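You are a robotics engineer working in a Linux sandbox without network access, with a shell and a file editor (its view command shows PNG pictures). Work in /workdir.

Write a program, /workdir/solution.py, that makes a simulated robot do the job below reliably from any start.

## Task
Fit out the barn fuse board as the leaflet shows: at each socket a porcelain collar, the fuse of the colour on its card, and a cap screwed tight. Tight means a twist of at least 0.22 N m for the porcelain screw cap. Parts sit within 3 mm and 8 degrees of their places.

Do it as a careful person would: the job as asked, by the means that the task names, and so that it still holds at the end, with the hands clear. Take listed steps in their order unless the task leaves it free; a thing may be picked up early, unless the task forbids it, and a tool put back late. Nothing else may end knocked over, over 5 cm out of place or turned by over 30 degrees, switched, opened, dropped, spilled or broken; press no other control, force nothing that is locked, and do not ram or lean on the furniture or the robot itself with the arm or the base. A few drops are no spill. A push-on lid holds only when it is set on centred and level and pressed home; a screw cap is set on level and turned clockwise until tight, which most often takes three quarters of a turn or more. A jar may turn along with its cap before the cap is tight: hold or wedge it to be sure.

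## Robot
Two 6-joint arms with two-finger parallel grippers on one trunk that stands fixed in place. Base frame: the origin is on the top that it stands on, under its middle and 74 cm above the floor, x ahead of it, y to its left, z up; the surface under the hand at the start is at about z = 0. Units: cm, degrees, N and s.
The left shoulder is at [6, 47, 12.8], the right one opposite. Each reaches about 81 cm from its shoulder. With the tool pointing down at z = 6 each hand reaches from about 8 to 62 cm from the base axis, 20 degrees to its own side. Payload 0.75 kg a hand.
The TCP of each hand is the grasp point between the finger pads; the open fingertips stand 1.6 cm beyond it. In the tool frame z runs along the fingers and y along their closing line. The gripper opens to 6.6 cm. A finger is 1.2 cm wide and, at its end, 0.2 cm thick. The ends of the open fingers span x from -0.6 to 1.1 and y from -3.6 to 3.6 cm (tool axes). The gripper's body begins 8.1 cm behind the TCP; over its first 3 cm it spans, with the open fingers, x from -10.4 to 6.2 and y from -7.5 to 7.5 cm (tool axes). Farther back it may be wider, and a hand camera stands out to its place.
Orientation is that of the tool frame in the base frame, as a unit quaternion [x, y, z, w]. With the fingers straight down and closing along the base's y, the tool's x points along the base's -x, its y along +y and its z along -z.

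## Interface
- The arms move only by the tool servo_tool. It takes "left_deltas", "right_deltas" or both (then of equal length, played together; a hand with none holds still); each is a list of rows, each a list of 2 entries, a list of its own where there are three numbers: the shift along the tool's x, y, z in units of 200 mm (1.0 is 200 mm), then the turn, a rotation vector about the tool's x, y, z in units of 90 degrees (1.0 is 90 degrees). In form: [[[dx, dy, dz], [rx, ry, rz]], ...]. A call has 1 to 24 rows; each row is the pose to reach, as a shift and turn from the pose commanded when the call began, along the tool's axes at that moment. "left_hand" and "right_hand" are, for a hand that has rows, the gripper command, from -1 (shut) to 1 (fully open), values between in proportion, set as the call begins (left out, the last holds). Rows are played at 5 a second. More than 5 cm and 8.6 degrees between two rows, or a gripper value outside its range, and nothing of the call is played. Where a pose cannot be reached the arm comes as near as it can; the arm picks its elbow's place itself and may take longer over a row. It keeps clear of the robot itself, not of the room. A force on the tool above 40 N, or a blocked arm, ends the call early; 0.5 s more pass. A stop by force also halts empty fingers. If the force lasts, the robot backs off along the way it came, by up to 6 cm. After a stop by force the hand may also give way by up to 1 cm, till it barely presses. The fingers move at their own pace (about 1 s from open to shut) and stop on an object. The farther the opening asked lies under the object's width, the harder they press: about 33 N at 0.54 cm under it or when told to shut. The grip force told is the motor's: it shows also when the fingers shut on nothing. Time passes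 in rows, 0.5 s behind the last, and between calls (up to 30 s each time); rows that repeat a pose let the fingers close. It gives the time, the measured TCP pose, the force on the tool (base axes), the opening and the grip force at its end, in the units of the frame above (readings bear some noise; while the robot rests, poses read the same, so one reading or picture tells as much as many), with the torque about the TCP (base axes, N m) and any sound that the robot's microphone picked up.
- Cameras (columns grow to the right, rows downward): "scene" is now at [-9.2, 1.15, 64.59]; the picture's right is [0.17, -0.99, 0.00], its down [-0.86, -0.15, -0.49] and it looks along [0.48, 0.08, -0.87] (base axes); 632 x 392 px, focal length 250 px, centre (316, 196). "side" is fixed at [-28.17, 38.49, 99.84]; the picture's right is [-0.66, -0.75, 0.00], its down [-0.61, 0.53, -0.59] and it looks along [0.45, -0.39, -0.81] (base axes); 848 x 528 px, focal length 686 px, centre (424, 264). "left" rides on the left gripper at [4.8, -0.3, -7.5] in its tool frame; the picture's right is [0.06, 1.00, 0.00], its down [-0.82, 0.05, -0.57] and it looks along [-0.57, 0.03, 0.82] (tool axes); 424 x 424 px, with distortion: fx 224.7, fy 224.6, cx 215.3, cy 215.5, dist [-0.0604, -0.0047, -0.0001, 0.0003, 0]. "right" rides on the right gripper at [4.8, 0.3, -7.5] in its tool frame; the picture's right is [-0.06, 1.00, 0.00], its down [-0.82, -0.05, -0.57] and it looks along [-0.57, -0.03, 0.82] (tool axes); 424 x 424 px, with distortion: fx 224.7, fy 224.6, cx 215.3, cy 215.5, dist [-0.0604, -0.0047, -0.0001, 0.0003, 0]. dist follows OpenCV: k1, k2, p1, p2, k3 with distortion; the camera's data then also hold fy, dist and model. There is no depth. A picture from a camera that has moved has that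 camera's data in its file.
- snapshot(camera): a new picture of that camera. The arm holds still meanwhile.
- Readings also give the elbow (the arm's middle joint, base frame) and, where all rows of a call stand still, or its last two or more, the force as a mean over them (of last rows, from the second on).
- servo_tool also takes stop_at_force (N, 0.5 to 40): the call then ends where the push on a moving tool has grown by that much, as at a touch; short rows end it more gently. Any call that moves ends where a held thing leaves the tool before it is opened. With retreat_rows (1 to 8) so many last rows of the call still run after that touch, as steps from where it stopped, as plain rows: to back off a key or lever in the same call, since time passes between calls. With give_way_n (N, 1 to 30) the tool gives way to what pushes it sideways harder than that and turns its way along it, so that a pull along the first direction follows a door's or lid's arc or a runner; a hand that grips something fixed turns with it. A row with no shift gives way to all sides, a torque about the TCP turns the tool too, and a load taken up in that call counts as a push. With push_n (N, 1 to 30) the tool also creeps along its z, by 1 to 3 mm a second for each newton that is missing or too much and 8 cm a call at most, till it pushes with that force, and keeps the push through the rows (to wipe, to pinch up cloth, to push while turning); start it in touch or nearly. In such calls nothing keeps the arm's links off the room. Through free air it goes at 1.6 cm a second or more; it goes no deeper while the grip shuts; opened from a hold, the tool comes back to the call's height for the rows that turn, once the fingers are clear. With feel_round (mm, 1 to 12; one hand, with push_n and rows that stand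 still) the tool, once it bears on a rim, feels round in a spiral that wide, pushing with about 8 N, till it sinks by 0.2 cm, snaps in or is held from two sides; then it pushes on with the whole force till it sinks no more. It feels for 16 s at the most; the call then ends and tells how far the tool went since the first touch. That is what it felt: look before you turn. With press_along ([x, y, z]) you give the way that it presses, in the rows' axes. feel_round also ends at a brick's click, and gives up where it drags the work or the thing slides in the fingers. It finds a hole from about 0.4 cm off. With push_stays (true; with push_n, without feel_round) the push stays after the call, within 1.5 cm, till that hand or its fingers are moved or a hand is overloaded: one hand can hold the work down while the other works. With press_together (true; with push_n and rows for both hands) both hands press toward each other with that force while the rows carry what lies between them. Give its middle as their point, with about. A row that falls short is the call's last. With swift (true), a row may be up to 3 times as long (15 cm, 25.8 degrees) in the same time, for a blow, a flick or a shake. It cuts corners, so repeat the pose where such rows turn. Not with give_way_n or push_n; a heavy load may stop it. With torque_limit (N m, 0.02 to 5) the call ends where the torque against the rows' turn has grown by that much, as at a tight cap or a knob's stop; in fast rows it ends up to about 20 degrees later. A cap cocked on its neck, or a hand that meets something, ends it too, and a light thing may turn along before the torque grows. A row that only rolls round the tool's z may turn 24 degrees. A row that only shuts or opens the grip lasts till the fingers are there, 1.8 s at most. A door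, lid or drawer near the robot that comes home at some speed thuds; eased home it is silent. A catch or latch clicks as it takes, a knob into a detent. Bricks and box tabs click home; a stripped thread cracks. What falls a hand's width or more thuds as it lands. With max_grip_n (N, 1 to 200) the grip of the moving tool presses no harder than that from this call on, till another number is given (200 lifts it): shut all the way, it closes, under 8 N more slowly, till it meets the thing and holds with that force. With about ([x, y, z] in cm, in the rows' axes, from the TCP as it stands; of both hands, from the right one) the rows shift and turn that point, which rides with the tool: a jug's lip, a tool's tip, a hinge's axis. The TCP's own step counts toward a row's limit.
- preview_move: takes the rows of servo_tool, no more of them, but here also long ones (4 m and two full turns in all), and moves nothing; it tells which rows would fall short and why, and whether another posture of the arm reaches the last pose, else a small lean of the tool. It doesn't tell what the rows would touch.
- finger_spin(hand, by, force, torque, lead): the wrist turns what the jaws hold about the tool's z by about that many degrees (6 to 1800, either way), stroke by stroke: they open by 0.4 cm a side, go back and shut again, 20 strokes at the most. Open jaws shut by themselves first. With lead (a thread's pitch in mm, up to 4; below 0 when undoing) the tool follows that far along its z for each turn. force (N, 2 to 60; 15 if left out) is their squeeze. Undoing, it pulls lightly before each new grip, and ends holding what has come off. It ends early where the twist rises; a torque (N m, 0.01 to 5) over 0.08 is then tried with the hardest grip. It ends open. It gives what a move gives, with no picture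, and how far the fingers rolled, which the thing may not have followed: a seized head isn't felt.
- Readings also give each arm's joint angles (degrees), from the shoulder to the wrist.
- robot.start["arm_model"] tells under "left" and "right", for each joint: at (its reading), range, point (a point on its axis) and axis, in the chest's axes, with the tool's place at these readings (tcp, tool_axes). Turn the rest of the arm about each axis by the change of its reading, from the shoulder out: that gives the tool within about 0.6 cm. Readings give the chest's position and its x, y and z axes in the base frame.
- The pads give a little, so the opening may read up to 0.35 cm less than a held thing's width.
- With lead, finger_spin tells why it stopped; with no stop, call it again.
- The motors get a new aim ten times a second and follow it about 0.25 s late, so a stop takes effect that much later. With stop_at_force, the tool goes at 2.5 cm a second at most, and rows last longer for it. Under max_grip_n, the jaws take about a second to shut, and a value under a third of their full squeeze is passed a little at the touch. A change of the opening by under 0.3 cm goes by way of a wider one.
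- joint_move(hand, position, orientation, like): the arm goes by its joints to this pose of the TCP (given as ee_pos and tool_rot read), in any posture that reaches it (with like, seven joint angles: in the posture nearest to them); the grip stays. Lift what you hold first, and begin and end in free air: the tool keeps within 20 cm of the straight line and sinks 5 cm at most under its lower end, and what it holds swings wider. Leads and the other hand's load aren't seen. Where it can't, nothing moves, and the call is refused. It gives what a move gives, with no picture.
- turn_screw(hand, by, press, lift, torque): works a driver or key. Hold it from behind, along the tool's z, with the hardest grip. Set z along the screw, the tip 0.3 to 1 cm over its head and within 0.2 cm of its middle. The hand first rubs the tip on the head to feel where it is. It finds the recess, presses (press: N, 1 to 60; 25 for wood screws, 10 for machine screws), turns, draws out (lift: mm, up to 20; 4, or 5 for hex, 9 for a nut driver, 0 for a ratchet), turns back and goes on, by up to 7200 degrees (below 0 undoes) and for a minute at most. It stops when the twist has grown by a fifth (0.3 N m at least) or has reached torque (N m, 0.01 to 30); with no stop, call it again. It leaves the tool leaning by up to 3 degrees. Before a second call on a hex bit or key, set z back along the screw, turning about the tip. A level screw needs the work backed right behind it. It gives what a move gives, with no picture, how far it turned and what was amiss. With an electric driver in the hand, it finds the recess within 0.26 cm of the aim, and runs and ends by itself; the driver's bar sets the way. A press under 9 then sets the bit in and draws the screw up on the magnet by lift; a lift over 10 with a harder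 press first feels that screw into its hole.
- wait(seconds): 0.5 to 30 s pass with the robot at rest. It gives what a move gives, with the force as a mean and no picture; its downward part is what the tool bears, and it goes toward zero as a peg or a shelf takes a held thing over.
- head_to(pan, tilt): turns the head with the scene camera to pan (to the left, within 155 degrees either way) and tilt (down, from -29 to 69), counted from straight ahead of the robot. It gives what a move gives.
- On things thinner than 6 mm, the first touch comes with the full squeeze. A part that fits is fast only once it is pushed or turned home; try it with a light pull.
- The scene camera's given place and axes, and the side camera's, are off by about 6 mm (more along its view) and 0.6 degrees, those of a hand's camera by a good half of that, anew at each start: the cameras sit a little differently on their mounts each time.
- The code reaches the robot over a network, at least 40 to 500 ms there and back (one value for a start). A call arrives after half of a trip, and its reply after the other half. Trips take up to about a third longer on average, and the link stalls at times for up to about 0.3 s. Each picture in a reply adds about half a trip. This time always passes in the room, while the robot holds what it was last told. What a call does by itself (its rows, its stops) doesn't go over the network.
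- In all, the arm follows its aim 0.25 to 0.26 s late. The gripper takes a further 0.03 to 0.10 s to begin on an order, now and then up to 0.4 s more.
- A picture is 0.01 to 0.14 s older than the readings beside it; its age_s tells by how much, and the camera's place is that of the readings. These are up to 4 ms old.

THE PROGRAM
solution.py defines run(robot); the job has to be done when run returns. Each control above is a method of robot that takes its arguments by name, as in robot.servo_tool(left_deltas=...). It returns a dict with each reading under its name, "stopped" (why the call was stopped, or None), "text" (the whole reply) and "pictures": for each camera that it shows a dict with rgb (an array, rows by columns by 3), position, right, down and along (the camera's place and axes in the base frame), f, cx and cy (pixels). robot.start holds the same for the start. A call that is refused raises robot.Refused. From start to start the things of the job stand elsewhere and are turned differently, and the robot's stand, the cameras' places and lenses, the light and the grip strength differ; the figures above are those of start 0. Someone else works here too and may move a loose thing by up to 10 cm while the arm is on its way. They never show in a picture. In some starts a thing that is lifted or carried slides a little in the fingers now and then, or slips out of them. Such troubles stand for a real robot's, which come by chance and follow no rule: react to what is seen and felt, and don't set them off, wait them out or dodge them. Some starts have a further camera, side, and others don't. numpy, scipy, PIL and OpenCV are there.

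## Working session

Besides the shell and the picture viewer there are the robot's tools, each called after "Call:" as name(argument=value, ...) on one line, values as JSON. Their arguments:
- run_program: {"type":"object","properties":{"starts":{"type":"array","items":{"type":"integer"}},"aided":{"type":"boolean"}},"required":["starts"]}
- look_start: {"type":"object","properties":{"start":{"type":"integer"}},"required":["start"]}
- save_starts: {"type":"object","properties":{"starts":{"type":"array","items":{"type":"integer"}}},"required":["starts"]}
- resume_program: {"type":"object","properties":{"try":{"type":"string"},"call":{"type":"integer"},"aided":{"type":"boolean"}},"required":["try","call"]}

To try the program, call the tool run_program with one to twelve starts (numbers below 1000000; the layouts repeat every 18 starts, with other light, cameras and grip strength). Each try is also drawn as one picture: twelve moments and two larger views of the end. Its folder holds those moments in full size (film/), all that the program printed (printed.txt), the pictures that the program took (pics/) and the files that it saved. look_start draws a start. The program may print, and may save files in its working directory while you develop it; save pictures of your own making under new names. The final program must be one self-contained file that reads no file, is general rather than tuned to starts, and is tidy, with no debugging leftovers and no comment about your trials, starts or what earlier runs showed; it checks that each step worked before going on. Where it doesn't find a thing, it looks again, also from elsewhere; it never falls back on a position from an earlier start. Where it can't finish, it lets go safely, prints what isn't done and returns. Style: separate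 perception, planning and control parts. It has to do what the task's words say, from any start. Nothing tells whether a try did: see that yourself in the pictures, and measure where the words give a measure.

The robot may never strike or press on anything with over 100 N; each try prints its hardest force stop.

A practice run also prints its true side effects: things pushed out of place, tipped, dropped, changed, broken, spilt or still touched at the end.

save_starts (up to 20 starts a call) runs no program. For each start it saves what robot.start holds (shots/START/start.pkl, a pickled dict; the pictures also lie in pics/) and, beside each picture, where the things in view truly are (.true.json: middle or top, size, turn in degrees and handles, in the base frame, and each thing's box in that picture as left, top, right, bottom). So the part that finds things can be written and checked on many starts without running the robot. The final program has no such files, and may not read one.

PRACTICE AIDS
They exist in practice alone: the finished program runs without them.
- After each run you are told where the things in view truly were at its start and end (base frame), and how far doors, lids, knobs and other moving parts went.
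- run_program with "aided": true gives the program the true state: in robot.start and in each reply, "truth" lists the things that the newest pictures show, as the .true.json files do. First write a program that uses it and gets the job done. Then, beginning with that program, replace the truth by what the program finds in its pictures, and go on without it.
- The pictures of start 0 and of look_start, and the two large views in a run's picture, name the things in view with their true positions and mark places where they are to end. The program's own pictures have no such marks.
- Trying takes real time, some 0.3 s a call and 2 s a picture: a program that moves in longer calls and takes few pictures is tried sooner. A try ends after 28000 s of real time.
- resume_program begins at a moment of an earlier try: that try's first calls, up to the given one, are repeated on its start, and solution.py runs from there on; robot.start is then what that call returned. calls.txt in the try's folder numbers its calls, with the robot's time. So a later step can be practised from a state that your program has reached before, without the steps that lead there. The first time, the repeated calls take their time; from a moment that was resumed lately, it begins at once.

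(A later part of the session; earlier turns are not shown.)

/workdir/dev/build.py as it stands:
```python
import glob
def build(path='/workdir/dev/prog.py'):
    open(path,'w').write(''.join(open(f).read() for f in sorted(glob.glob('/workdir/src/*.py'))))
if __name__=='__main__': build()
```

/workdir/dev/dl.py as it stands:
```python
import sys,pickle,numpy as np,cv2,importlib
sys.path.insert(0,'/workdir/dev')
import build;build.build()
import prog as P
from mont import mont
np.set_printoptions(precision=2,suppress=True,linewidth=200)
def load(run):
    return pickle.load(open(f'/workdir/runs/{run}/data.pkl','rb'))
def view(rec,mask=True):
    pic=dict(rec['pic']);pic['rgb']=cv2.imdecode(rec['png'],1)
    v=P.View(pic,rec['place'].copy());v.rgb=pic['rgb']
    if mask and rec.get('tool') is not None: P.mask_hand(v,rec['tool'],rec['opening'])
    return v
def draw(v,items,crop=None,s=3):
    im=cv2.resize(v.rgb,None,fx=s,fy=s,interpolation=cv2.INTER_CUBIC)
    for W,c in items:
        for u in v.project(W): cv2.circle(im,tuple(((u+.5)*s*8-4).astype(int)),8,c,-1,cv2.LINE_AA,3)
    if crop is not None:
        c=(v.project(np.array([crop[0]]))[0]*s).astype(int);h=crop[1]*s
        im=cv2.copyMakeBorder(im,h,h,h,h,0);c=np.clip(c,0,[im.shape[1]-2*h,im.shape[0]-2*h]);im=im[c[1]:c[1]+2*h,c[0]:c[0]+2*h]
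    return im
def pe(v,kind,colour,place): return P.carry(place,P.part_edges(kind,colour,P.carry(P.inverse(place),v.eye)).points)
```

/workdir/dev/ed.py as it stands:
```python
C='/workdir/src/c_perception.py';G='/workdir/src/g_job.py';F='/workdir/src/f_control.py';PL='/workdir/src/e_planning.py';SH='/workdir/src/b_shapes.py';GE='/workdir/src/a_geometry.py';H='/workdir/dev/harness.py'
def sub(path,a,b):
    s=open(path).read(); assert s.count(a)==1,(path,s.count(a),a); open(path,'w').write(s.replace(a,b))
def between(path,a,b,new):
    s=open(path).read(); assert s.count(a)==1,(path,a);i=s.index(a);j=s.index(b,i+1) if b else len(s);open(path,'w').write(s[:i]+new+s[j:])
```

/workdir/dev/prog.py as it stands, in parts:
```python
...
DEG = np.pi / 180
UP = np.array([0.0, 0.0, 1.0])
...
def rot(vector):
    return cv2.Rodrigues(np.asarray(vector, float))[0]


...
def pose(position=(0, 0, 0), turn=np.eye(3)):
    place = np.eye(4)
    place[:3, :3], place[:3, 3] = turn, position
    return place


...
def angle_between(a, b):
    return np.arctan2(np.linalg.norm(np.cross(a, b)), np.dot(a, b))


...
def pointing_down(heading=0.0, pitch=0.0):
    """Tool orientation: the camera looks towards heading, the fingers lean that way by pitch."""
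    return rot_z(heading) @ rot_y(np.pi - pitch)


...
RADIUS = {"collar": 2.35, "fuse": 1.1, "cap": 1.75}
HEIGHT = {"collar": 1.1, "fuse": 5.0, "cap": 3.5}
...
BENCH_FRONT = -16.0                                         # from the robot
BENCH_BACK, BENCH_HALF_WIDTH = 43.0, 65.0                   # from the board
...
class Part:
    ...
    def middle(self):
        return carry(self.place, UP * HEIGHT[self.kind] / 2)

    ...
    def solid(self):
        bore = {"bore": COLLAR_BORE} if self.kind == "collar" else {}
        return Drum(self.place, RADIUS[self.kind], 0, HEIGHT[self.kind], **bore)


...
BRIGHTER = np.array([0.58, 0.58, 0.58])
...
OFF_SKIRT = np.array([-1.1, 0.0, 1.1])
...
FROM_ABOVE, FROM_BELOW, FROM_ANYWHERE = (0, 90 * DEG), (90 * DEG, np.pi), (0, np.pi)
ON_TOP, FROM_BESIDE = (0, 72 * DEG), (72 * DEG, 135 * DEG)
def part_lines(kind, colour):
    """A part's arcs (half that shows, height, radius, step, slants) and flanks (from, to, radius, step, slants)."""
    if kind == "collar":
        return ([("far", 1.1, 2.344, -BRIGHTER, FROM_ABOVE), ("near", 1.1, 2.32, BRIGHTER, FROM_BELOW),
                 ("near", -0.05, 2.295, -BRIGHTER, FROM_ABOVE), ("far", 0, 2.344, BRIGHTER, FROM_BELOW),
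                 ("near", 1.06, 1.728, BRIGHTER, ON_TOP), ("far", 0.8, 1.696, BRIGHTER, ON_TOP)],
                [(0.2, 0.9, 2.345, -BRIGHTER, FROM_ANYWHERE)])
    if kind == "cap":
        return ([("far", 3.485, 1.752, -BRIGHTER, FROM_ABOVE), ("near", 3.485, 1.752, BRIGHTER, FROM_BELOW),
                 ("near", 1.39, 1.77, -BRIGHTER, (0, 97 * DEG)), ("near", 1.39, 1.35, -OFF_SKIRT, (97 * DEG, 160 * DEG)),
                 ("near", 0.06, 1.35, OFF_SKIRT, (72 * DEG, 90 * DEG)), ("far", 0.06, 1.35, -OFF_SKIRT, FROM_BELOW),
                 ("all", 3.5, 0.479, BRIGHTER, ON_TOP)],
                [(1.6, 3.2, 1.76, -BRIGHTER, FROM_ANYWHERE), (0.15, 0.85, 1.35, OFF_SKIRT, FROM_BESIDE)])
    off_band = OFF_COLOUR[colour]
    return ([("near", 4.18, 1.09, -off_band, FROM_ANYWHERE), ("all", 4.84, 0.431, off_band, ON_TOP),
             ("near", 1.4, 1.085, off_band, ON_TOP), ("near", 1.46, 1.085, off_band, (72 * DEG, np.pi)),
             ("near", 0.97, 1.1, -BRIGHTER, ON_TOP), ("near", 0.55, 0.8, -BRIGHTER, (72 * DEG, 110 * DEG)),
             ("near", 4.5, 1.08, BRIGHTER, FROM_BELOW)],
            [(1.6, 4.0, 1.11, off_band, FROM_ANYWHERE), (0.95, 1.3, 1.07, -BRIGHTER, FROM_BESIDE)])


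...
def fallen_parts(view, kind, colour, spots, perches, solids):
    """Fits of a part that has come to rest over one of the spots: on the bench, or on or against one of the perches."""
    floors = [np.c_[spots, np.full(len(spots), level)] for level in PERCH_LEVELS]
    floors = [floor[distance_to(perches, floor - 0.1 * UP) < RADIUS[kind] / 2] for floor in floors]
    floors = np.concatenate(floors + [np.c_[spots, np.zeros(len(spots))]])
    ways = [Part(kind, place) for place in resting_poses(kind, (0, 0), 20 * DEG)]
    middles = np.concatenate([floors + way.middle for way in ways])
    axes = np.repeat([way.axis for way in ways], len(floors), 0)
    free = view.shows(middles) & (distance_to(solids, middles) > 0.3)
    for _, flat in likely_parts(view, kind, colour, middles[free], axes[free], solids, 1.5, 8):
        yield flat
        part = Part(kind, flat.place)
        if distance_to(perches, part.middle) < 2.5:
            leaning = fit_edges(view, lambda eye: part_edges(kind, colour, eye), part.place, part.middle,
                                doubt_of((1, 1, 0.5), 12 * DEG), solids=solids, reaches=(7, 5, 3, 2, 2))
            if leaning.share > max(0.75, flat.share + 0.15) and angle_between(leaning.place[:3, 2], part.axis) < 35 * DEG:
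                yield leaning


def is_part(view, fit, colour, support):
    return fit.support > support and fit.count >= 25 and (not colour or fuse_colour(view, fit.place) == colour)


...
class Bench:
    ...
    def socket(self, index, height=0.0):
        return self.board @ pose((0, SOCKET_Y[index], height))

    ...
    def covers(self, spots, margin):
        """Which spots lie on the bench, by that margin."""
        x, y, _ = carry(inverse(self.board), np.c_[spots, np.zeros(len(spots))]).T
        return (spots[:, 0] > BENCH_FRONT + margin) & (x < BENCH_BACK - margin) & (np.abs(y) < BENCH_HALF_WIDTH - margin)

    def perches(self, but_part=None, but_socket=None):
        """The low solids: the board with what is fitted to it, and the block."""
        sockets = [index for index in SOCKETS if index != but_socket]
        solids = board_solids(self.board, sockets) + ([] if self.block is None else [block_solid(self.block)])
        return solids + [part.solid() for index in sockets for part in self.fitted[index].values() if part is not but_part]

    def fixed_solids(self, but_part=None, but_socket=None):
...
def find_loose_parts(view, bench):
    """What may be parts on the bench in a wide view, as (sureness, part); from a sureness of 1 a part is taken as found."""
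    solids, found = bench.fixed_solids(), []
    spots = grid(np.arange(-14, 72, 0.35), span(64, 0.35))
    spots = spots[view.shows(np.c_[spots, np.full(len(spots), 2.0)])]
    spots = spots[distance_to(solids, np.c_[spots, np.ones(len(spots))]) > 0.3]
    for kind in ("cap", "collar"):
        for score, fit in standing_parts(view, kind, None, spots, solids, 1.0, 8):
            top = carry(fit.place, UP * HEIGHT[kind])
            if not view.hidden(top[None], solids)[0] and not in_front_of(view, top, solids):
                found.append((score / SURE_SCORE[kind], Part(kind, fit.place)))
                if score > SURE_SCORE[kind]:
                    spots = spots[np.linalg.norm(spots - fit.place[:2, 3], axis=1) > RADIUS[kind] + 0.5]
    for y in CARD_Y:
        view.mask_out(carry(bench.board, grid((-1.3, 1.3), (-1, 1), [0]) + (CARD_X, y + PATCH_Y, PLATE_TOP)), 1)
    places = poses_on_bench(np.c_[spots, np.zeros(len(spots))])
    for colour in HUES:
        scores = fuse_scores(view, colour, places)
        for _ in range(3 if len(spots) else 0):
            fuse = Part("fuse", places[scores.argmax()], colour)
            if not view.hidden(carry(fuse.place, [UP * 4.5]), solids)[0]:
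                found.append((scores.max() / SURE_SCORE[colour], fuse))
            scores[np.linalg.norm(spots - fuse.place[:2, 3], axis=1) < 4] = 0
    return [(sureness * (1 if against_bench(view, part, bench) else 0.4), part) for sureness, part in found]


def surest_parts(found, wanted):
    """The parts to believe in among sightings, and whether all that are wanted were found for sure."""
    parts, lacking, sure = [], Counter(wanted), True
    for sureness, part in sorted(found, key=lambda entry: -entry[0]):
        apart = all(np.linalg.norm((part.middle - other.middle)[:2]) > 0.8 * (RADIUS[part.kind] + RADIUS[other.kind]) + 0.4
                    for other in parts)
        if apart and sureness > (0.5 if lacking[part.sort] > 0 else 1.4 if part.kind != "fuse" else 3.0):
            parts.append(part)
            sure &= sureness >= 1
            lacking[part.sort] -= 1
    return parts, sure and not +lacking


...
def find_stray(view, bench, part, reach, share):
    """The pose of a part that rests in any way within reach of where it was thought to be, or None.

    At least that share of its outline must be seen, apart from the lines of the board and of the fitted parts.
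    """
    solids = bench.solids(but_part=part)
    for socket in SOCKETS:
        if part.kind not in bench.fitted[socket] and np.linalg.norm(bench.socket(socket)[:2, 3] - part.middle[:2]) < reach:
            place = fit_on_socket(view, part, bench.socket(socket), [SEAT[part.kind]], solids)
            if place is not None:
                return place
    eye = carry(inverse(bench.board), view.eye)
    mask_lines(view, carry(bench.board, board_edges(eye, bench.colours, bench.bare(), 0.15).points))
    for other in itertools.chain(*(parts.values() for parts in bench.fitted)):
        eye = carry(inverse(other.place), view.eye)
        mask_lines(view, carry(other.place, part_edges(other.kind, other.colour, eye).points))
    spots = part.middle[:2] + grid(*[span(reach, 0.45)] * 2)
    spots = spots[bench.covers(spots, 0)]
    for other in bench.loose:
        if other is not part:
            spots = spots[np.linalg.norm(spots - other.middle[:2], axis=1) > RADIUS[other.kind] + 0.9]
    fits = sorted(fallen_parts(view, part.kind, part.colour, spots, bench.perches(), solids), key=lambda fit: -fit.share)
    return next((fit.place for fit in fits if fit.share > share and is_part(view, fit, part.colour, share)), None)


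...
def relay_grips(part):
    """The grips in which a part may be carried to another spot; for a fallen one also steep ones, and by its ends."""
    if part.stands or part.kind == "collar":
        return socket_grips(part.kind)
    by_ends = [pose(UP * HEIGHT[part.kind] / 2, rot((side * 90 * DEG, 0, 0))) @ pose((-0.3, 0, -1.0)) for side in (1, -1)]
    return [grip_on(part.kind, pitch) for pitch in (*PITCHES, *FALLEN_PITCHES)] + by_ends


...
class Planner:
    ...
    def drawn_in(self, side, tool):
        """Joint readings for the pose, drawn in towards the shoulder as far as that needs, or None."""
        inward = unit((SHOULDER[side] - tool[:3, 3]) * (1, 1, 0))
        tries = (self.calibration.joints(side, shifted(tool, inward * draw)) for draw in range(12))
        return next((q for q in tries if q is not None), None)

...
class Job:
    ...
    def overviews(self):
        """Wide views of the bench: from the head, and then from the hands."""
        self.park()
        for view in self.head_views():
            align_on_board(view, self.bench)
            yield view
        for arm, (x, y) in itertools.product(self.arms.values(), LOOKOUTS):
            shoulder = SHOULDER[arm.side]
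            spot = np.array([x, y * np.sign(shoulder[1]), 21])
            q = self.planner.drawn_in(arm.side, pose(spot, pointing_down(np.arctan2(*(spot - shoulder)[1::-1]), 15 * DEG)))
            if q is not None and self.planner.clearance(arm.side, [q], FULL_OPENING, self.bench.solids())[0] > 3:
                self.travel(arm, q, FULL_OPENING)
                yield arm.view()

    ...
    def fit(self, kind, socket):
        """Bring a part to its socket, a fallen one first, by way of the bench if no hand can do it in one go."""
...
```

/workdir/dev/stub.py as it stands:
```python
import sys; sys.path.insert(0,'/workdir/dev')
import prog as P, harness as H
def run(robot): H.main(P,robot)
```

```bash
cd /workdir/dev; python - <<'E'
from ed import *
sub(C,'''                 ("near", 1.39, 1.77, -BRIGHTER, (0, 97 * DEG)), ("near", 1.39, 1.35, -OFF_SKIRT, (97 * DEG, 160 * DEG)),
                 ("near", 0.06, 1.35, OFF_SKIRT, (72 * DEG, 90 * DEG)), ("far", 0.06, 1.35, -OFF_SKIRT, FROM_BELOW),
                 ("all", 3.5, 0.479, BRIGHTER, ON_TOP)],''','''                 ("all", 3.5, 0.479, BRIGHTER, ON_TOP), ("near", 1.39, 1.77, -BRIGHTER, (0, 97 * DEG)),
                 ("near", 1.39, 1.35, -OFF_SKIRT, (97 * DEG, 160 * DEG)),
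                 ("near", 0.06, 1.35, OFF_SKIRT, (72 * DEG, 90 * DEG)), ("far", 0.06, 1.35, -OFF_SKIRT, FROM_BELOW)],''')
sub(C,'''            if leaning.share > max(0.75, flat.share + 0.15) and angle_between(leaning.place[:3, 2], part.axis) < 35 * DEG:
''','''            lean = angle_between(leaning.place[:3, 2], part.axis)
            if leaning.share > max(0.75, flat.share + 0.15) and lean < 35 * DEG:
''')
sub(C,'''        return (spots[:, 0] > BENCH_FRONT + margin) & (x < BENCH_BACK - margin) & (np.abs(y) < BENCH_HALF_WIDTH - margin)
''','''        return np.min([spots[:, 0] - BENCH_FRONT, BENCH_BACK - x, BENCH_HALF_WIDTH - np.abs(y)], 0) > margin
''')
sub(C,'''        return solids + [part.solid() for index in sockets for part in self.fitted[index].values() if part is not but_part]
''','''        parts = [part for index in sockets for part in self.fitted[index].values() if part is not but_part]
        return solids + [part.solid() for part in parts]
''')
sub(C,'''    """What may be parts on the bench in a wide view, as (sureness, part); from a sureness of 1 a part is taken as found."""''',
'''    """What may be parts on the bench in a wide view, as (sureness, part); a sureness of 1 or more means found."""''')
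sub(C,'''        apart = all(np.linalg.norm((part.middle - other.middle)[:2]) > 0.8 * (RADIUS[part.kind] + RADIUS[other.kind]) + 0.4
                    for other in parts)
''','''        apart = all(np.linalg.norm((part.middle - other.middle)[:2])
                    > 0.8 * (RADIUS[part.kind] + RADIUS[other.kind]) + 0.4 for other in parts)
''')
sub(C,'''        if part.kind not in bench.fitted[socket] and np.linalg.norm(bench.socket(socket)[:2, 3] - part.middle[:2]) < reach:
''','''        near = np.linalg.norm(bench.socket(socket)[:2, 3] - part.middle[:2]) < reach
        if near and part.kind not in bench.fitted[socket]:
''')
sub(C,'''    fits = sorted(fallen_parts(view, part.kind, part.colour, spots, bench.perches(), solids), key=lambda fit: -fit.share)
    return next((fit.place for fit in fits if fit.share > share and is_part(view, fit, part.colour, share)), None)
''','''    fits = [fit for fit in fallen_parts(view, part.kind, part.colour, spots, bench.perches(), solids)
            if fit.share > share and is_part(view, fit, part.colour, share)]
    return max(fits, key=lambda fit: fit.share).place if fits else None
''')
sub(PL,'''    by_ends = [pose(UP * HEIGHT[part.kind] / 2, rot((side * 90 * DEG, 0, 0))) @ pose((-0.3, 0, -1.0)) for side in (1, -1)]
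''','''    by_ends = [pose(UP * HEIGHT[part.kind] / 2, rot((roll * DEG, 0, 0))) @ pose((-0.3, 0, -1.0)) for roll in (90, -90)]
''')
sub(G,'''            q = self.planner.drawn_in(arm.side, pose(spot, pointing_down(np.arctan2(*(spot - shoulder)[1::-1]), 15 * DEG)))
''','''            heading = np.arctan2(*(spot - shoulder)[1::-1])
            q = self.planner.drawn_in(arm.side, pose(spot, pointing_down(heading, 15 * DEG)))
''')
E
cd ..; python dev/build.py; awk 'length>120{print FILENAME": "FNR": "length}' src/*.py
python - <<'E'
import ast,re,collections
s=open('/workdir/dev/prog.py').read();t=ast.parse(s)
uses=collections.Counter()
for n in ast.walk(t):
    if isinstance(n,ast.Name) and isinstance(n.ctx,ast.Load): uses[n.id]+=1
    if isinstance(n,ast.Attribute) and isinstance(n.ctx,ast.Load): uses[n.attr]+=1
for n in ast.walk(t):
    if isinstance(n,(ast.FunctionDef,ast.ClassDef)) and not uses[n.name]: print('unused def',n.name)
    if isinstance(n,ast.Name) and isinstance(n.ctx,ast.Store) and not uses[n.id]: print('unused name',n.id,n.lineno) if n.id!='_' else None
    if isinstance(n,ast.Attribute) and isinstance(n.ctx,ast.Store) and not uses[n.attr]: print('unused attr',n.attr)
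    if isinstance(n,ast.FunctionDef):
        loads={m.id for m in ast.walk(n) if isinstance(m,ast.Name) and isinstance(m.ctx,ast.Load)}
        for a in n.args.args:
            if a.arg not in loads and a.arg!='self': print('unused arg',n.name,a.arg)
        for m in ast.walk(n):
            if isinstance(m,ast.Name) and isinstance(m.ctx,ast.Store) and m.id not in loads and m.id!='_': print('unused local',n.name,m.id)
E
cd dev; python t_route.py 2>&1 | tail -12
```

```text
unused def __init__
unused def __init__
unused def __init__
unused def __str__
unused def __init__
unused def __init__
unused def __init__
unused def __init__
unused def __init__
unused def __init__
019_start23 [(74, 'collar', 3, np.float64(12.4)), (98, 'collar', 3, np.float64(12.2)), (120, 'collar', 3, np.float64(9.8)), (143, 'collar', 3, np.float64(10.5)), (192, 'collar', 3, np.float64(10.4)), (303, 'fuse', 3, np.float64(8.7)), (411, 'fuse', 3, np.float64(9.0)), (544, 'fuse', 3, np.float64(8.7)), (1182, 'cap', 3, np.float64(12.2)), (1332, 'cap', 3, np.float64(12.0)), (1414, 'cap', 3, np.float64(11.0))]
019_start19 [(71, 'collar', 3, np.float64(9.6)), (93, 'collar', 3, np.float64(11.7)), (138, 'collar', 3, np.float64(13.8)), (162, 'collar', 3, np.float64(9.8)), (352, 'fuse', 3, np.float64(8.6)), (413, 'fuse', 3, np.float64(9.9)), (479, 'fuse', 3, np.float64(8.5)), (524, 'fuse', 3, np.float64(8.7)), (581, 'cap', 3, np.float64(11.7)), (654, 'cap', 3, np.float64(10.7)), (781, 'cap', 3, np.float64(11.2)), (912, 'cap', 3, np.float64(10.6))]
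019_start21 [(52, 'collar', 3, np.float64(10.0)), (75, 'collar', 3, np.float64(10.5)), (106, 'collar', 3, np.float64(10.5)), (150, 'collar', 3, np.float64(11.3)), (244, 'fuse', 3, np.float64(9.3)), (345, 'fuse', 3, np.float64(8.1)), (391, 'fuse', 3, np.float64(8.9)), (412, 'fuse', 3, np.float64(8.9)), (520, 'cap', 3, np.float64(11.0)), (613, 'cap', 3, np.float64(11.1)), (694, 'cap', 3, np.float64(10.0)), (831, 'cap', 3, np.float64(10.5))]
019_start25 [(59, 'collar', 3, np.float64(11.8)), (99, 'collar', 3, np.float64(11.9)), (122, 'collar', 3, np.float64(11.7)), (168, 'collar', 3, np.float64(10.0)), (262, 'fuse', 3, np.float64(8.7)), (376, 'fuse', 3, np.float64(8.6)), (464, 'fuse', 3, np.float64(8.8)), (484, 'fuse', 3, np.float64(12.1)), (569, 'cap', 3, np.float64(10.7)), (666, 'cap', 3, np.float64(11.0)), (753, 'cap', 3, np.float64(11.2)), (846, 'cap', 3, np.float64(9.8))]
019_start26 [(71, 'collar', 3, np.float64(11.0)), (98, 'collar', 3, np.float64(12.4)), (125, 'collar', 3, np.float64(10.9)), (166, 'collar', 3, np.float64(9.8)), (244, 'fuse', 3, np.float64(8.8)), (312, 'fuse', 3, np.float64(9.1)), (363, 'fuse', 3, np.float64(8.8)), (471, 'fuse', 3, np.float64(8.6)), (582, 'cap', 3, np.float64(11.0)), (674, 'cap', 3, np.float64(11.8)), (777, 'cap', 3, np.float64(11.4)), (918, 'cap', 3, np.float64(10.6))]
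019_start22 [(52, 'collar', 3, np.float64(14.9)), (77, 'collar', 3, np.float64(11.2)), (118, 'collar', 3, np.float64(12.2)), (158, 'collar', 3, np.float64(10.1)), (227, 'fuse', 3, np.float64(8.7)), (251, 'fuse', 4, np.float64(13.4)), (956, 'fuse', 3, np.float64(8.4)), (1058, 'cap', 4, np.float64(19.3)), (1225, 'cap', 4, np.float64(12.7)), (1361, 'cap', 3, np.float64(12.6))]
```

```bash
cd /workdir; cp dev/stub.py solution.py; sed -n 80,120p dev/harness.py
```

```text
    def jinit(s,r):
        ji(s,r);CUR['job']=s
    P.Job.__init__=jinit
    hv=P.Job.head_views
    def head_views(s):
        for v in hv(s):
            DATA.append(dict(n=SPY.n,side='scene',place=v.place.copy(),pic={k:x for k,x in v.pic.items() if k!='rgb'},png=cv2.imencode('.png',v.pic['rgb'])[1],fits=[],truth=SPY.truth,held=None,caller='scene'));yield v
    P.Job.head_views=head_views
    wrap(P.Job,'search',lambda s,a,r:(str(a[0]),a[0].middle,'->',r and (r.middle,r.axis,tr(r))))
    wrap(P.Job,'see_loose',lambda s,a,r:(str(a[1]),a[1].middle,a[1].axis,tr(a[1])))
    wrap(P.Planner,'way_to_socket',lambda s,a,r:(str(a[0]),a[0].middle.round(1),round(r[0],1),None if r[1] is None else (r[1][:3,3].round(1),r[1][:3,2])))
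    wrap(P.Planner,'pick_for_place',lambda s,a,r:(str(a[0]),r.side,round(r.cost,1),r.opening,r.side and (round(np.degrees(P.angle_between(r.tool[:3,2],-P.UP))),'pitch',round(np.degrees(P.angle_between(r.tool[:3,2],-a[0].axis))),'ends',abs(r.tool[:3,1]@a[0].axis)>.7)))
    return SPY
def finish(job=None):
    pickle.dump(dict(data=DATA,state=job and job.calibration.state,mounts=job and job.calibration.mounts,colours=job and job.bench and job.bench.colours),open('data.pkl','wb'))
    if job: log('state',job.calibration.state[:3],[(np.degrees(job.calibration.arm_state(s,None)[:8]),job.calibration.arm_state(s,None)[8:11]) for s in ('left','right')])
def main(P,robot):
    r=install(P,robot)
    try: P.run(r)
    except Exception: log(traceback.format_exc());print(traceback.format_exc()[-500:])
    finish(CUR.get('job'))
```

Call:
run_program(starts=[44,45,46,47,48,49,50,51,52,53,54,55], aided=true)

```text
start 44: the program ran to its end; ended at 1333 s after 545 calls; force stops 0; side effects: none; picture: runs/020_start44/film.png
truly, at the start (base frame, cm): porcelain collar middle [27.7, 26.7, 0.6], turned -108.0 degrees; green fuse cartridge middle [12.9, 28.5, 2.5], turned 12.0 degrees; porcelain collar middle [35.1, 38.7, 0.6], turned -94.0 degrees; blue fuse cartridge middle [21.3, 11.4, 2.5], turned 21.0 degrees; porcelain collar middle [43.3, 22.5, 0.6], turned -9.0 degrees; red fuse cartridge middle [1.2, 17.3, 2.5], turned 33.0 degrees; porcelain collar middle [45.5, 32.1, 0.6], turned 156.0 degrees; yellow fuse cartridge middle [17.0, -11.4, 2.5], turned -59.0 degrees; porcelain screw cap middle [3.6, -9.7, 1.7], turned 119.0 degrees; porcelain screw cap middle [11.3, -27.1, 1.7], turned -135.0 degrees; porcelain screw cap middle [38.6, -22.6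, 1.7], turned -137.0 degrees; porcelain screw cap middle [21.4, -24.7, 1.7], turned 97.0 degrees; fuse block middle [16.5, 13.0, 1.1], turned -90.0 degrees; fuse board leaflet middle [58.4, -12.4, 13.3], turned -101.0 degrees
truly, at the end (base frame, cm): porcelain collar middle [30.0, -3.7, 4.8], turned -109.0 degrees; green fuse cartridge middle [30.1, 11.1, 4.7], turned 71.0 degrees; porcelain collar middle [30.0, 11.1, 4.8], turned -141.0 degrees; blue fuse cartridge middle [30.0, 3.7, 4.7], turned 35.0 degrees; porcelain collar middle [30.0, 3.7, 4.8], turned -30.0 degrees; red fuse cartridge middle [30.0, -3.7, 4.7], turned 122.0 degrees; porcelain collar middle [30.1, -11.1, 4.8], turned 147.0 degrees; yellow fuse cartridge middle [30.1, -11.1, 4.7], turned -135.0 degrees; porcelain screw cap middle [30.0, 11.1, 5.9], turned 147.0 degrees; porcelain screw cap middle [30.0, -3.7, 5.9], turned 142.0 degrees; porcelain screw cap middle [30.0, 3.7, 5.9], turned -177.0 degrees; porcelain screw cap middle [30.0, -11.1, 5.9], turned 32.0 degrees; fuse block middle [16.5, 13.0, 1.1], turned -90.0 degrees
Setback: the collar is not where it was.
All four sockets are fitted out and their caps are tight.

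start 45: the program ran to its end; ended at 1239 s after 550 calls; force stops 0; side effects: none; picture: runs/020_start45/film.png
truly, at the start (base frame, cm): porcelain collar middle [19.4, 31.6, 0.6], turned 33.0 degrees; green fuse cartridge middle [4.4, 19.5, 2.5], turned -104.0 degrees; porcelain collar middle [21.5, 41.0, 0.6], turned -46.0 degrees; blue fuse cartridge middle [22.3, 21.2, 2.5], turned -106.0 degrees; porcelain collar middle [39.2, 24.5, 0.6], turned -27.0 degrees; red fuse cartridge middle [10.9, -8.6, 2.5], turned 59.0 degrees; porcelain collar middle [30.8, 31.1, 0.6], turned -104.0 degrees; yellow fuse cartridge middle [13.9, -14.7, 2.5], turned 105.0 degrees; porcelain screw cap middle [16.1, -20.0, 1.7], turned 2.0 degrees; porcelain screw cap middle [8.2, -31.6, 1.7], turned 131.0 degrees; porcelain screw cap middle [24.4, -23.7, 1.7], turned 91.0 degrees; porcelain screw cap middle [26.2, -35.3, 1.7], turned -98.0 degrees; fuse board leaflet middle [48.8, -10.4, 13.3], turned -74.0 degrees; fuse block middle [11.5, 13.0, 1.1], turned -90.0 degrees
truly, at the end (base frame, cm): porcelain collar middle [25.1, 3.7, 4.8], turned 32.0 degrees; green fuse cartridge middle [25.0, 11.0, 4.7], turned -16.0 degrees; porcelain collar middle [25.0, 11.1, 4.8], turned -61.0 degrees; blue fuse cartridge middle [25.0, 3.7, 4.7], turned -62.0 degrees; porcelain collar middle [25.0, -11.2, 4.8], turned -45.0 degrees; red fuse cartridge middle [25.0, -3.8, 4.7], turned -18.0 degrees; porcelain collar middle [25.0, -3.8, 4.8], turned -117.0 degrees; yellow fuse cartridge middle [25.1, -11.1, 4.7], turned 43.0 degrees; porcelain screw cap middle [25.0, -3.7, 5.9], turned -76.0 degrees; porcelain screw cap middle [25.0, -11.1, 5.9], turned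 46.0 degrees; porcelain screw cap middle [25.0, 11.1, 5.9], turned 56.0 degrees; porcelain screw cap middle [25.0, 3.7, 5.9], turned -139.0 degrees; fuse block middle [11.5, 13.0, 1.1], turned -90.0 degrees; fuse board leaflet middle [48.8, -10.4, 13.3], turned -74.0 degrees
All four sockets are fitted out and their caps are tight.

start 46: the program ran to its end; ended at 1099 s after 529 calls; force stops 0; side effects: none; picture: runs/020_start46/film.png
truly, at the start (base frame, cm): porcelain collar middle [25.1, 34.1, 0.6], turned 87.0 degrees; green fuse cartridge middle [16.5, -0.9, 2.5], turned 28.0 degrees; porcelain collar middle [7.5, 33.6, 0.6], turned -173.0 degrees; blue fuse cartridge middle [35.3, 39.7, 2.5], turned 22.0 degrees; porcelain collar middle [41.8, 20.6, 0.6], turned -112.0 degrees; red fuse cartridge middle [12.7, -9.2, 2.5], turned -170.0 degrees; porcelain collar middle [22.0, 45.1, 0.6], turned 174.0 degrees; yellow fuse cartridge middle [0.8, 28.4, 2.5], turned 152.0 degrees; porcelain screw cap middle [6.4, -7.1, 1.7], turned -61.0 degrees; porcelain screw cap middle [7.9, -26.2, 1.7], turned -31.0 degrees; porcelain screw cap middle [21.5, -15.4, 1.7], turned -172.0 degrees; porcelain screw cap middle [36.1, -25.3, 1.7], turned -87.0 degrees; fuse block middle [16.5, 18.0, 1.1], turned -90.0 degrees
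truly, at the end (base frame, cm): porcelain collar middle [30.1, 1.3, 4.8], turned 66.0 degrees; green fuse cartridge middle [30.0, 16.1, 4.7], turned 102.0 degrees; porcelain collar middle [30.0, 16.1, 4.8], turned -120.0 degrees; blue fuse cartridge middle [30.0, 8.6, 4.7], turned 38.0 degrees; porcelain collar middle [30.1, -6.1, 4.8], turned -99.0 degrees; red fuse cartridge middle [30.0, 1.3, 4.7], turned -96.0 degrees; porcelain collar middle [30.1, 8.7, 4.8], turned 114.0 degrees; yellow fuse cartridge middle [30.0, -6.1, 4.7], turned -88.0 degrees; porcelain screw cap middle [30.0, 16.1, 5.9], turned -10.0 degrees; porcelain screw cap middle [30.0, -6.1, 5.9], turned -124.0 degrees; porcelain screw cap middle [30.0, 8.7, 5.9], turned -115.0 degrees; porcelain screw cap middle [30.0, 1.3, 5.9], turned -134.0 degrees; fuse block middle [16.5, 18.0, 1.1], turned -90.0 degrees
All four sockets are fitted out and their caps are tight.

start 47: the program ran to its end; ended at 1150 s after 568 calls; force stops 0; side effects: none; picture: runs/020_start47/film.png
truly, at the start (base frame, cm): porcelain collar middle [35.4, 20.5, 0.6], turned -128.0 degrees; green fuse cartridge middle [19.7, 22.4, 2.5], turned 58.0 degrees; porcelain collar middle [21.1, 41.4, 0.6], turned 15.0 degrees; blue fuse cartridge middle [46.7, 14.3, 2.5], turned 173.0 degrees; porcelain collar middle [51.3, 28.6, 0.6], turned -36.0 degrees; red fuse cartridge middle [35.3, -28.1, 2.5], turned -4.0 degrees; porcelain collar middle [45.1, 37.1, 0.6], turned -135.0 degrees; yellow fuse cartridge middle [31.9, 33.0, 2.5], turned -151.0 degrees; porcelain screw cap middle [25.6, -19.5, 1.7], turned -100.0 degrees; porcelain screw cap middle [25.4, -27.3, 1.7], turned 26.0 degrees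; porcelain screw cap middle [27.5, -13.9, 1.7], turned 10.0 degrees; porcelain screw cap middle [40.7, -34.5, 1.7], turned -53.0 degrees; fuse block middle [26.5, 13.0, 1.1], turned -90.0 degrees; fuse board leaflet middle [63.8, -4.0, 13.3], turned -89.0 degrees
truly, at the end (base frame, cm): porcelain collar middle [40.0, 3.6, 4.8], turned -112.0 degrees; green fuse cartridge middle [40.0, 11.1, 4.7], turned 117.0 degrees; porcelain collar middle [39.9, 11.1, 4.8], turned 2.0 degrees; blue fuse cartridge middle [40.0, 3.7, 4.7], turned -158.0 degrees; porcelain collar middle [40.0, -11.2, 4.8], turned -42.0 degrees; red fuse cartridge middle [40.0, -3.6, 4.7], turned -38.0 degrees; porcelain collar middle [40.0, -3.8, 4.8], turned -162.0 degrees; yellow fuse cartridge middle [40.0, -11.1, 4.7], turned -152.0 degrees; porcelain screw cap middle [40.0, -11.1, 5.9], turned -172.0 degrees; porcelain screw cap middle [40.0, -3.7, 5.9], turned -35.0 degrees; porcelain screw cap middle [40.0, 11.1, 5.9], turned 64.0 degrees; porcelain screw cap middle [40.0, 3.7, 5.9], turned -61.0 degrees; fuse block middle [26.5, 13.0, 1.1], turned -90.0 degrees
All four sockets are fitted out and their caps are tight.

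start 48: the program ran to its end; ended at 1094 s after 543 calls; force stops 0; side effects: none; picture: runs/020_start48/film.png
truly, at the start (base frame, cm): porcelain collar middle [26.4, 21.9, 0.6], turned -87.0 degrees; green fuse cartridge middle [34.0, 31.3, 2.5], turned -7.0 degrees; porcelain collar middle [22.0, 29.3, 0.6], turned 112.0 degrees; blue fuse cartridge middle [38.6, 29.6, 2.5], turned 109.0 degrees; porcelain collar middle [34.2, 22.7, 0.6], turned -174.0 degrees; red fuse cartridge middle [10.0, -11.2, 2.5], turned -65.0 degrees; porcelain collar middle [38.4, 38.6, 0.6], turned 12.0 degrees; yellow fuse cartridge middle [5.1, 19.7, 2.5], turned -143.0 degrees; porcelain screw cap middle [2.5, -19.8, 1.7], turned 4.0 degrees; porcelain screw cap middle [14.5, -29.6, 1.7], turned -31.0 degrees; porcelain screw cap middle [14.9, -19.3, 1.7], turned 73.0 degrees; porcelain screw cap middle [34.5, -35.3, 1.7], turned -60.0 degrees
truly, at the end (base frame, cm): porcelain collar middle [25.0, -11.1, 4.8], turned -82.0 degrees; green fuse cartridge middle [25.0, 11.0, 4.7], turned 25.0 degrees; porcelain collar middle [25.0, -3.7, 4.8], turned 99.0 degrees; blue fuse cartridge middle [25.0, 3.7, 4.7], turned 153.0 degrees; porcelain collar middle [25.0, 11.0, 4.8], turned -130.0 degrees; red fuse cartridge middle [25.0, -3.6, 4.7], turned -141.0 degrees; porcelain collar middle [25.0, 3.6, 4.8], turned -58.0 degrees; yellow fuse cartridge middle [25.0, -11.1, 4.7], turned -81.0 degrees; porcelain screw cap middle [25.0, 3.7, 5.9], turned -84.0 degrees; porcelain screw cap middle [25.0, -11.1, 5.9], turned -99.0 degrees; porcelain screw cap middle [25.0, -3.7, 5.9], turned 4.0 degrees; porcelain screw cap middle [25.0, 11.1, 5.9],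 turned -68.0 degrees; fuse block middle [11.5, 13.0, 1.1], turned -90.0 degrees
All four sockets are fitted out and their caps are tight.

start 49: the program ran to its end; ended at 1271 s after 550 calls; force stops 0; side effects: none; picture: runs/020_start49/film.png
truly, at the start (base frame, cm): porcelain collar middle [35.0, 30.1, 0.6], turned 101.0 degrees; green fuse cartridge middle [-0.8, 10.8, 2.5], turned -105.0 degrees; porcelain collar middle [30.8, 38.4, 0.6], turned 37.0 degrees; blue fuse cartridge middle [19.3, 39.5, 2.5], turned 134.0 degrees; porcelain collar middle [41.1, 11.3, 0.6], turned 119.0 degrees; red fuse cartridge middle [19.5, -21.2, 2.5], turned -108.0 degrees; porcelain collar middle [46.1, 27.9, 0.6], turned -110.0 degrees; yellow fuse cartridge middle [6.6, 14.6, 2.5], turned -35.0 degrees; porcelain screw cap middle [8.5, -17.9, 1.7], turned -13.0 degrees; porcelain screw cap middle [13.0, -26.0, 1.7], turned -118.0 degrees; porcelain screw cap middle [27.5, -25.7, 1.7], turned 130.0 degrees; porcelain screw cap middle [35.9, -33.3, 1.7], turned 157.0 degrees; fuse block middle [16.5, 18.0, 1.1], turned -90.0 degrees
truly, at the end (base frame, cm): porcelain collar middle [30.0, 1.3, 4.8], turned 63.0 degrees; green fuse cartridge middle [30.1, 16.1, 4.7], turned -62.0 degrees; porcelain collar middle [30.1, 16.1, 4.8], turned -7.0 degrees; blue fuse cartridge middle [29.9, 8.7, 4.7], turned 164.0 degrees; porcelain collar middle [30.1, -6.2, 4.8], turned 115.0 degrees; red fuse cartridge middle [30.0, 1.3, 4.7], turned -169.0 degrees; porcelain collar middle [30.0, 8.7, 4.8], turned -143.0 degrees; yellow fuse cartridge middle [30.0, -6.1, 4.7], turned 23.0 degrees; porcelain screw cap middle [30.0, 16.1, 5.9], turned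 32.0 degrees; porcelain screw cap middle [30.0, 1.3, 5.9], turned 168.0 degrees; porcelain screw cap middle [30.0, -6.1, 5.9], turned 76.0 degrees; porcelain screw cap middle [30.0, 8.7, 5.9], turned 147.0 degrees; fuse block middle [16.5, 18.0, 1.1], turned -90.0 degrees
Setback: the collar is not where it was.
All four sockets are fitted out and their caps are tight.

start 50: the program ran to its end; ended at 1172 s after 552 calls; force stops 0; side effects: none; picture: runs/020_start50/film.png
truly, at the start (base frame, cm): porcelain collar middle [31.4, 14.5, 0.6], turned -139.0 degrees; green fuse cartridge middle [20.7, -4.8, 2.5], turned 37.0 degrees; porcelain collar middle [28.6, 29.2, 0.6], turned -157.0 degrees; blue fuse cartridge middle [52.2, 21.5, 2.5], turned -45.0 degrees; porcelain collar middle [45.8, 15.0, 0.6], turned 7.0 degrees; red fuse cartridge middle [21.2, 30.1, 2.5], turned -143.0 degrees; porcelain collar middle [35.9, 32.8, 0.6], turned -92.0 degrees; yellow fuse cartridge middle [33.3, 20.8, 2.5], turned 66.0 degrees; porcelain screw cap middle [11.9, -9.7, 1.7], turned 105.0 degrees; porcelain screw cap middle [20.8, -35.4, 1.7], turned 178.0 degrees; porcelain screw cap middle [41.2, -26.2, 1.7], turned 173.0 degrees; porcelain screw cap middle [25.1, -28.1, 1.7], turned -79.0 degrees; fuse board leaflet middle [57.8, -11.0, 13.3], turned -93.0 degrees; fuse block middle [21.5, 8.0, 1.1], turned -90.0 degrees
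truly, at the end (base frame, cm): porcelain collar middle [35.0, -16.1, 4.8], turned 170.0 degrees; green fuse cartridge middle [35.0, 6.1, 4.7], turned 140.0 degrees; porcelain collar middle [35.0, 6.1, 4.8], turned -138.0 degrees; blue fuse cartridge middle [35.0, -1.3, 4.7], turned -31.0 degrees; porcelain collar middle [35.0, -8.6, 4.8], turned 1.0 degrees; red fuse cartridge middle [35.0, -8.7, 4.7], turned -113.0 degrees; porcelain collar middle [35.0, -1.3, 4.8], turned -82.0 degrees; yellow fuse cartridge middle [35.0, -16.1, 4.7], turned 80.0 degrees; porcelain screw cap middle [35.0, 6.1, 5.9], turned 158.0 degrees; porcelain screw cap middle [35.0, -1.3, 5.9], turned 130.0 degrees; porcelain screw cap middle [35.0, -16.1, 5.9], turned 110.0 degrees; porcelain screw cap middle [35.0, -8.7, 5.9], turned -127.0 degrees; fuse block middle [21.5, 8.0, 1.1], turned -90.0 degrees
All four sockets are fitted out and their caps are tight.

start 51: the program ran to its end; ended at 979 s after 347 calls; force stops 0; side effects: none; picture: runs/020_start51/film.png
truly, at the start (base frame, cm): porcelain collar middle [23.4, 20.0, 0.6], turned -63.0 degrees; green fuse cartridge middle [34.5, -9.0, 2.5], turned -141.0 degrees; porcelain collar middle [24.4, 32.9, 0.6], turned 148.0 degrees; blue fuse cartridge middle [5.5, -7.7, 2.5], turned 87.0 degrees; porcelain collar middle [39.5, 10.0, 0.6], turned 153.0 degrees; red fuse cartridge middle [4.6, 8.3, 2.5], turned 143.0 degrees; porcelain collar middle [40.5, 26.5, 0.6], turned 180.0 degrees; yellow fuse cartridge middle [22.8, 12.9, 2.5], turned -79.0 degrees; porcelain screw cap middle [15.1, -32.4, 1.7], turned 50.0 degrees; porcelain screw cap middle [28.6, -43.9, 1.7], turned 36.0 degrees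; porcelain screw cap middle [15.6, -25.4, 1.7], turned -23.0 degrees; porcelain screw cap middle [21.4, -30.4, 1.7], turned 172.0 degrees; fuse board leaflet middle [55.9, -18.0, 13.3], turned -88.0 degrees; fuse block middle [11.5, 8.0, 1.1], turned -90.0 degrees
truly, at the end (base frame, cm): porcelain collar middle [25.0, -8.7, 4.8], turned -33.0 degrees; green fuse cartridge middle [34.5, -9.0, 2.5], turned -141.0 degrees; porcelain collar middle [25.0, 6.0, 4.8], turned 134.0 degrees; blue fuse cartridge middle [5.5, -7.7, 2.5], turned 87.0 degrees; porcelain collar middle [25.0, -16.0, 4.8], turned 118.0 degrees; red fuse cartridge middle [4.6, 8.3, 2.5], turned 143.0 degrees; porcelain collar middle [25.0, -1.3, 4.8], turned 161.0 degrees; yellow fuse cartridge middle [22.8, 12.9, 2.5], turned -79.0 degrees; porcelain screw cap middle [15.1, -32.4, 1.7], turned 50.0 degrees; porcelain screw cap middle [28.6, -43.9, 1.7], turned 36.0 degrees; porcelain screw cap middle [15.6, -25.4, 1.7], turned -23.0 degrees; porcelain screw cap middle [21.4, -30.4, 1.7], turned 172.0 degrees; fuse board leaflet middle [55.9, -18.0, 13.3], turned -88.0 degrees
Setback: the yellow fuse is not where it was.
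Setback: the yellow fuse is not where it was.
Setback: the yellow fuse is not where it was.
Setback: the yellow fuse is not where it was.
view(), part, 3.5)
    ~~~~~~~~~~~~~~^^^^^^^^^^^^^^^^^^^^^^^
  File "/workdir/dev/harness.py", line 62, in g
    r=f(s,*a,**k)
  File "/workdir/dev/prog.py", line 1672, in see_loose
    raise Setback(f"the {part} is not where it was")
          ~~~~~~~^^^^^^^^^^^^^^^^^^^^^^^^^^^^^^^^^^^
  File "/workdir/dev/harness.py", line 56, in sinit
    if CUR['sb']>MAXSB: raise RuntimeError('too many setbacks')
                        ^^^^^^^^^^^^^^^^^^^^^^^^^^^^^^^^^^^^^^^
RuntimeError: too many setbacks

start 52: the program ran to its end; ended at 1127 s after 528 calls; force stops 0; side effects: none; picture: runs/020_start52/film.png
truly, at the start (base frame, cm): porcelain collar middle [39.8, 22.1, 0.6], turned -6.0 degrees; green fuse cartridge middle [50.2, 1.7, 2.5], turned 81.0 degrees; porcelain collar middle [41.0, 30.5, 0.6], turned 90.0 degrees; blue fuse cartridge middle [29.1, 29.4, 2.5], turned -81.0 degrees; porcelain collar middle [48.9, 21.1, 0.6], turned 27.0 degrees; red fuse cartridge middle [22.9, -4.2, 2.5], turned 79.0 degrees; porcelain collar middle [51.2, 31.5, 0.6], turned -50.0 degrees; yellow fuse cartridge middle [16.3, 4.7, 2.5], turned 115.0 degrees; porcelain screw cap middle [24.5, -23.5, 1.7], turned -130.0 degrees; porcelain screw cap middle [19.3, -31.0, 1.7], turned 30.0 degrees; porcelain screw cap middle [35.5, -23.3, 1.7], turned 145.0 degrees; porcelain screw cap middle [37.9, -35.8, 1.7], turned 180.0 degrees; fuse block middle [26.5, 13.0, 1.1], turned -90.0 degrees; fuse board leaflet middle [70.2, 7.6, 13.3], turned -87.0 degrees
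truly, at the end (base frame, cm): porcelain collar middle [40.1, -3.7, 4.8], turned -19.0 degrees; green fuse cartridge middle [40.1, 11.1, 4.7], turned 110.0 degrees; porcelain collar middle [40.0, 11.1, 4.8], turned 81.0 degrees; blue fuse cartridge middle [40.0, 3.7, 4.7], turned -38.0 degrees; porcelain collar middle [40.1, -11.1, 4.8], turned 23.0 degrees; red fuse cartridge middle [40.0, -3.6, 4.7], turned 3.0 degrees; porcelain collar middle [40.0, 3.7, 4.8], turned -90.0 degrees; yellow fuse cartridge middle [40.1, -11.1, 4.7], turned 39.0 degrees; porcelain screw cap middle [40.0, 3.7, 5.9], turned -174.0 degrees; porcelain screw cap middle [40.0, -11.1, 5.9], turned -29.0 degrees; porcelain screw cap middle [40.0, 11.1, 5.9], turned 119.0 degrees; porcelain screw cap middle [40.0, -3.7, 5.9], turned 140.0 degrees; fuse block middle [26.5, 13.0, 1.1], turned -90.0 degrees
All four sockets are fitted out and their caps are tight.

start 53: the program ran to its end; ended at 1167 s after 546 calls; force stops 0; side effects: none; picture: runs/020_start53/film.png
truly, at the start (base frame, cm): porcelain collar middle [34.7, 21.0, 0.6], turned -55.0 degrees; green fuse cartridge middle [25.0, -5.5, 2.5], turned -32.0 degrees; porcelain collar middle [39.9, 30.2, 0.6], turned 74.0 degrees; blue fuse cartridge middle [30.6, -1.9, 2.5], turned 86.0 degrees; porcelain collar middle [53.0, 19.2, 0.6], turned 123.0 degrees; red fuse cartridge middle [51.6, -6.1, 2.5], turned -107.0 degrees; porcelain collar middle [57.5, 40.6, 0.6], turned 88.0 degrees; yellow fuse cartridge middle [30.0, -11.2, 2.5], turned 163.0 degrees; porcelain screw cap middle [24.9, -20.0, 1.7], turned 105.0 degrees; porcelain screw cap middle [20.9, -39.1, 1.7], turned -56.0 degrees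; porcelain screw cap middle [41.4, -23.7, 1.7], turned -157.0 degrees; porcelain screw cap middle [50.7, -25.4, 1.7], turned 62.0 degrees; fuse block middle [26.5, 13.0, 1.1], turned -90.0 degrees; fuse board leaflet middle [71.6, 9.2, 13.3], turned -91.0 degrees
truly, at the end (base frame, cm): porcelain collar middle [40.0, 11.1, 4.8], turned -32.0 degrees; green fuse cartridge middle [40.0, 11.1, 4.7], turned 42.0 degrees; porcelain collar middle [40.0, -3.7, 4.8], turned 73.0 degrees; blue fuse cartridge middle [40.0, 3.7, 4.7], turned 145.0 degrees; porcelain collar middle [40.1, -11.1, 4.8], turned 117.0 degrees; red fuse cartridge middle [40.1, -3.7, 4.7], turned -153.0 degrees; porcelain collar middle [40.0, 3.7, 4.8], turned 77.0 degrees; yellow fuse cartridge middle [40.0, -11.0, 4.7], turned 104.0 degrees; porcelain screw cap middle [40.0, -3.7, 5.9], turned 31.0 degrees; porcelain screw cap middle [40.0, -11.1, 5.9], turned -108.0 degrees; porcelain screw cap middle [40.0, 3.7, 5.9], turned 168.0 degrees; porcelain screw cap middle [40.0, 11.1, 5.9], turned 87.0 degrees; fuse block middle [26.5, 13.0, 1.1], turned -90.0 degrees
All four sockets are fitted out and their caps are tight.

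start 54: the program ran to its end; ended at 1116 s after 531 calls; force stops 0; side effects: none; picture: runs/020_start54/film.png
truly, at the start (base frame, cm): porcelain collar middle [22.1, 27.5, 0.6], turned 155.0 degrees; green fuse cartridge middle [29.3, 35.2, 2.5], turned -118.0 degrees; porcelain collar middle [29.4, 48.4, 0.6], turned -122.0 degrees; blue fuse cartridge middle [6.2, 15.4, 2.5], turned 2.0 degrees; porcelain collar middle [34.4, 25.3, 0.6], turned -100.0 degrees; red fuse cartridge middle [29.2, -13.0, 2.5], turned 155.0 degrees; porcelain collar middle [47.6, 31.0, 0.6], turned 138.0 degrees; yellow fuse cartridge middle [12.7, -1.3, 2.5], turned -42.0 degrees; porcelain screw cap middle [16.3, -18.1, 1.7], turned -143.0 degrees; porcelain screw cap middle [8.7, -26.5, 1.7], turned -92.0 degrees; porcelain screw cap middle [24.0, -20.0, 1.7], turned 73.0 degrees; porcelain screw cap middle [16.6, -34.0, 1.7], turned 83.0 degrees; fuse block middle [11.5, 18.0, 1.1], turned -90.0 degrees
truly, at the end (base frame, cm): porcelain collar middle [25.0, 16.1, 4.8], turned 156.0 degrees; green fuse cartridge middle [25.0, 16.0, 4.7], turned -89.0 degrees; porcelain collar middle [25.0, 1.2, 4.8], turned -166.0 degrees; blue fuse cartridge middle [25.0, 8.6, 4.7], turned 46.0 degrees; porcelain collar middle [25.0, 8.6, 4.8], turned -139.0 degrees; red fuse cartridge middle [25.0, 1.2, 4.7], turned 109.0 degrees; porcelain collar middle [25.0, -6.1, 4.8], turned 96.0 degrees; yellow fuse cartridge middle [25.0, -6.1, 4.7], turned -103.0 degrees; porcelain screw cap middle [25.0, 16.1, 5.9], turned -85.0 degrees; porcelain screw cap middle [25.0, 1.3, 5.9], turned -169.0 degrees; porcelain screw cap middle [25.0, 8.7, 5.9], turned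 15.0 degrees; porcelain screw cap middle [25.0, -6.1, 5.9], turned 40.0 degrees; fuse block middle [11.5, 18.0, 1.1], turned -90.0 degrees
All four sockets are fitted out and their caps are tight.

start 55: the program ran to its end; ended at 1180 s after 568 calls; force stops 0; side effects: none; picture: runs/020_start55/film.png
truly, at the start (base frame, cm): porcelain collar middle [34.8, 22.5, 0.6], turned 89.0 degrees; green fuse cartridge middle [46.2, -17.7, 2.5], turned 149.0 degrees; porcelain collar middle [45.5, 28.0, 0.6], turned 123.0 degrees; blue fuse cartridge middle [14.9, 13.8, 2.5], turned -47.0 degrees; porcelain collar middle [51.2, 9.8, 0.6], turned 145.0 degrees; red fuse cartridge middle [52.8, -7.1, 2.5], turned -143.0 degrees; porcelain collar middle [59.7, 38.1, 0.6], turned 62.0 degrees; yellow fuse cartridge middle [21.4, -4.4, 2.5], turned 124.0 degrees; porcelain screw cap middle [17.3, -17.2, 1.7], turned 44.0 degrees; porcelain screw cap middle [24.0, -23.7, 1.7], turned -45.0 degrees; porcelain screw cap middle [35.7, -24.8, 1.7], turned 26.0 degrees; porcelain screw cap middle [30.7, -39.1, 1.7], turned 23.0 degrees; fuse block middle [26.5, 13.0, 1.1], turned -90.0 degrees; fuse board leaflet middle [68.3, 6.0, 13.3], turned -88.0 degrees
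truly, at the end (base frame, cm): porcelain collar middle [40.0, -3.8, 4.8], turned 67.0 degrees; green fuse cartridge middle [40.0, 11.2, 4.7], turned 177.0 degrees; porcelain collar middle [40.0, 3.7, 4.8], turned 98.0 degrees; blue fuse cartridge middle [40.0, 3.6, 4.7], turned 18.0 degrees; porcelain collar middle [40.0, 11.1, 4.8], turned 130.0 degrees; red fuse cartridge middle [40.0, -3.7, 4.7], turned -175.0 degrees; porcelain collar middle [40.0, -11.2, 4.8], turned 24.0 degrees; yellow fuse cartridge middle [40.0, -11.1, 4.7], turned 48.0 degrees; porcelain screw cap middle [40.0, 11.1, 5.9], turned 83.0 degrees; porcelain screw cap middle [40.0, 3.7, 5.9], turned -109.0 degrees; porcelain screw cap middle [40.0, -3.7, 5.9], turned -29.0 degrees; porcelain screw cap middle [40.0, -11.1, 5.9], turned -13.0 degrees; fuse block middle [26.5, 13.0, 1.1], turned -90.0 degrees
Setback: the yellow fuse has slipped from the fingers.
All four sockets are fitted out and their caps are tight.
```

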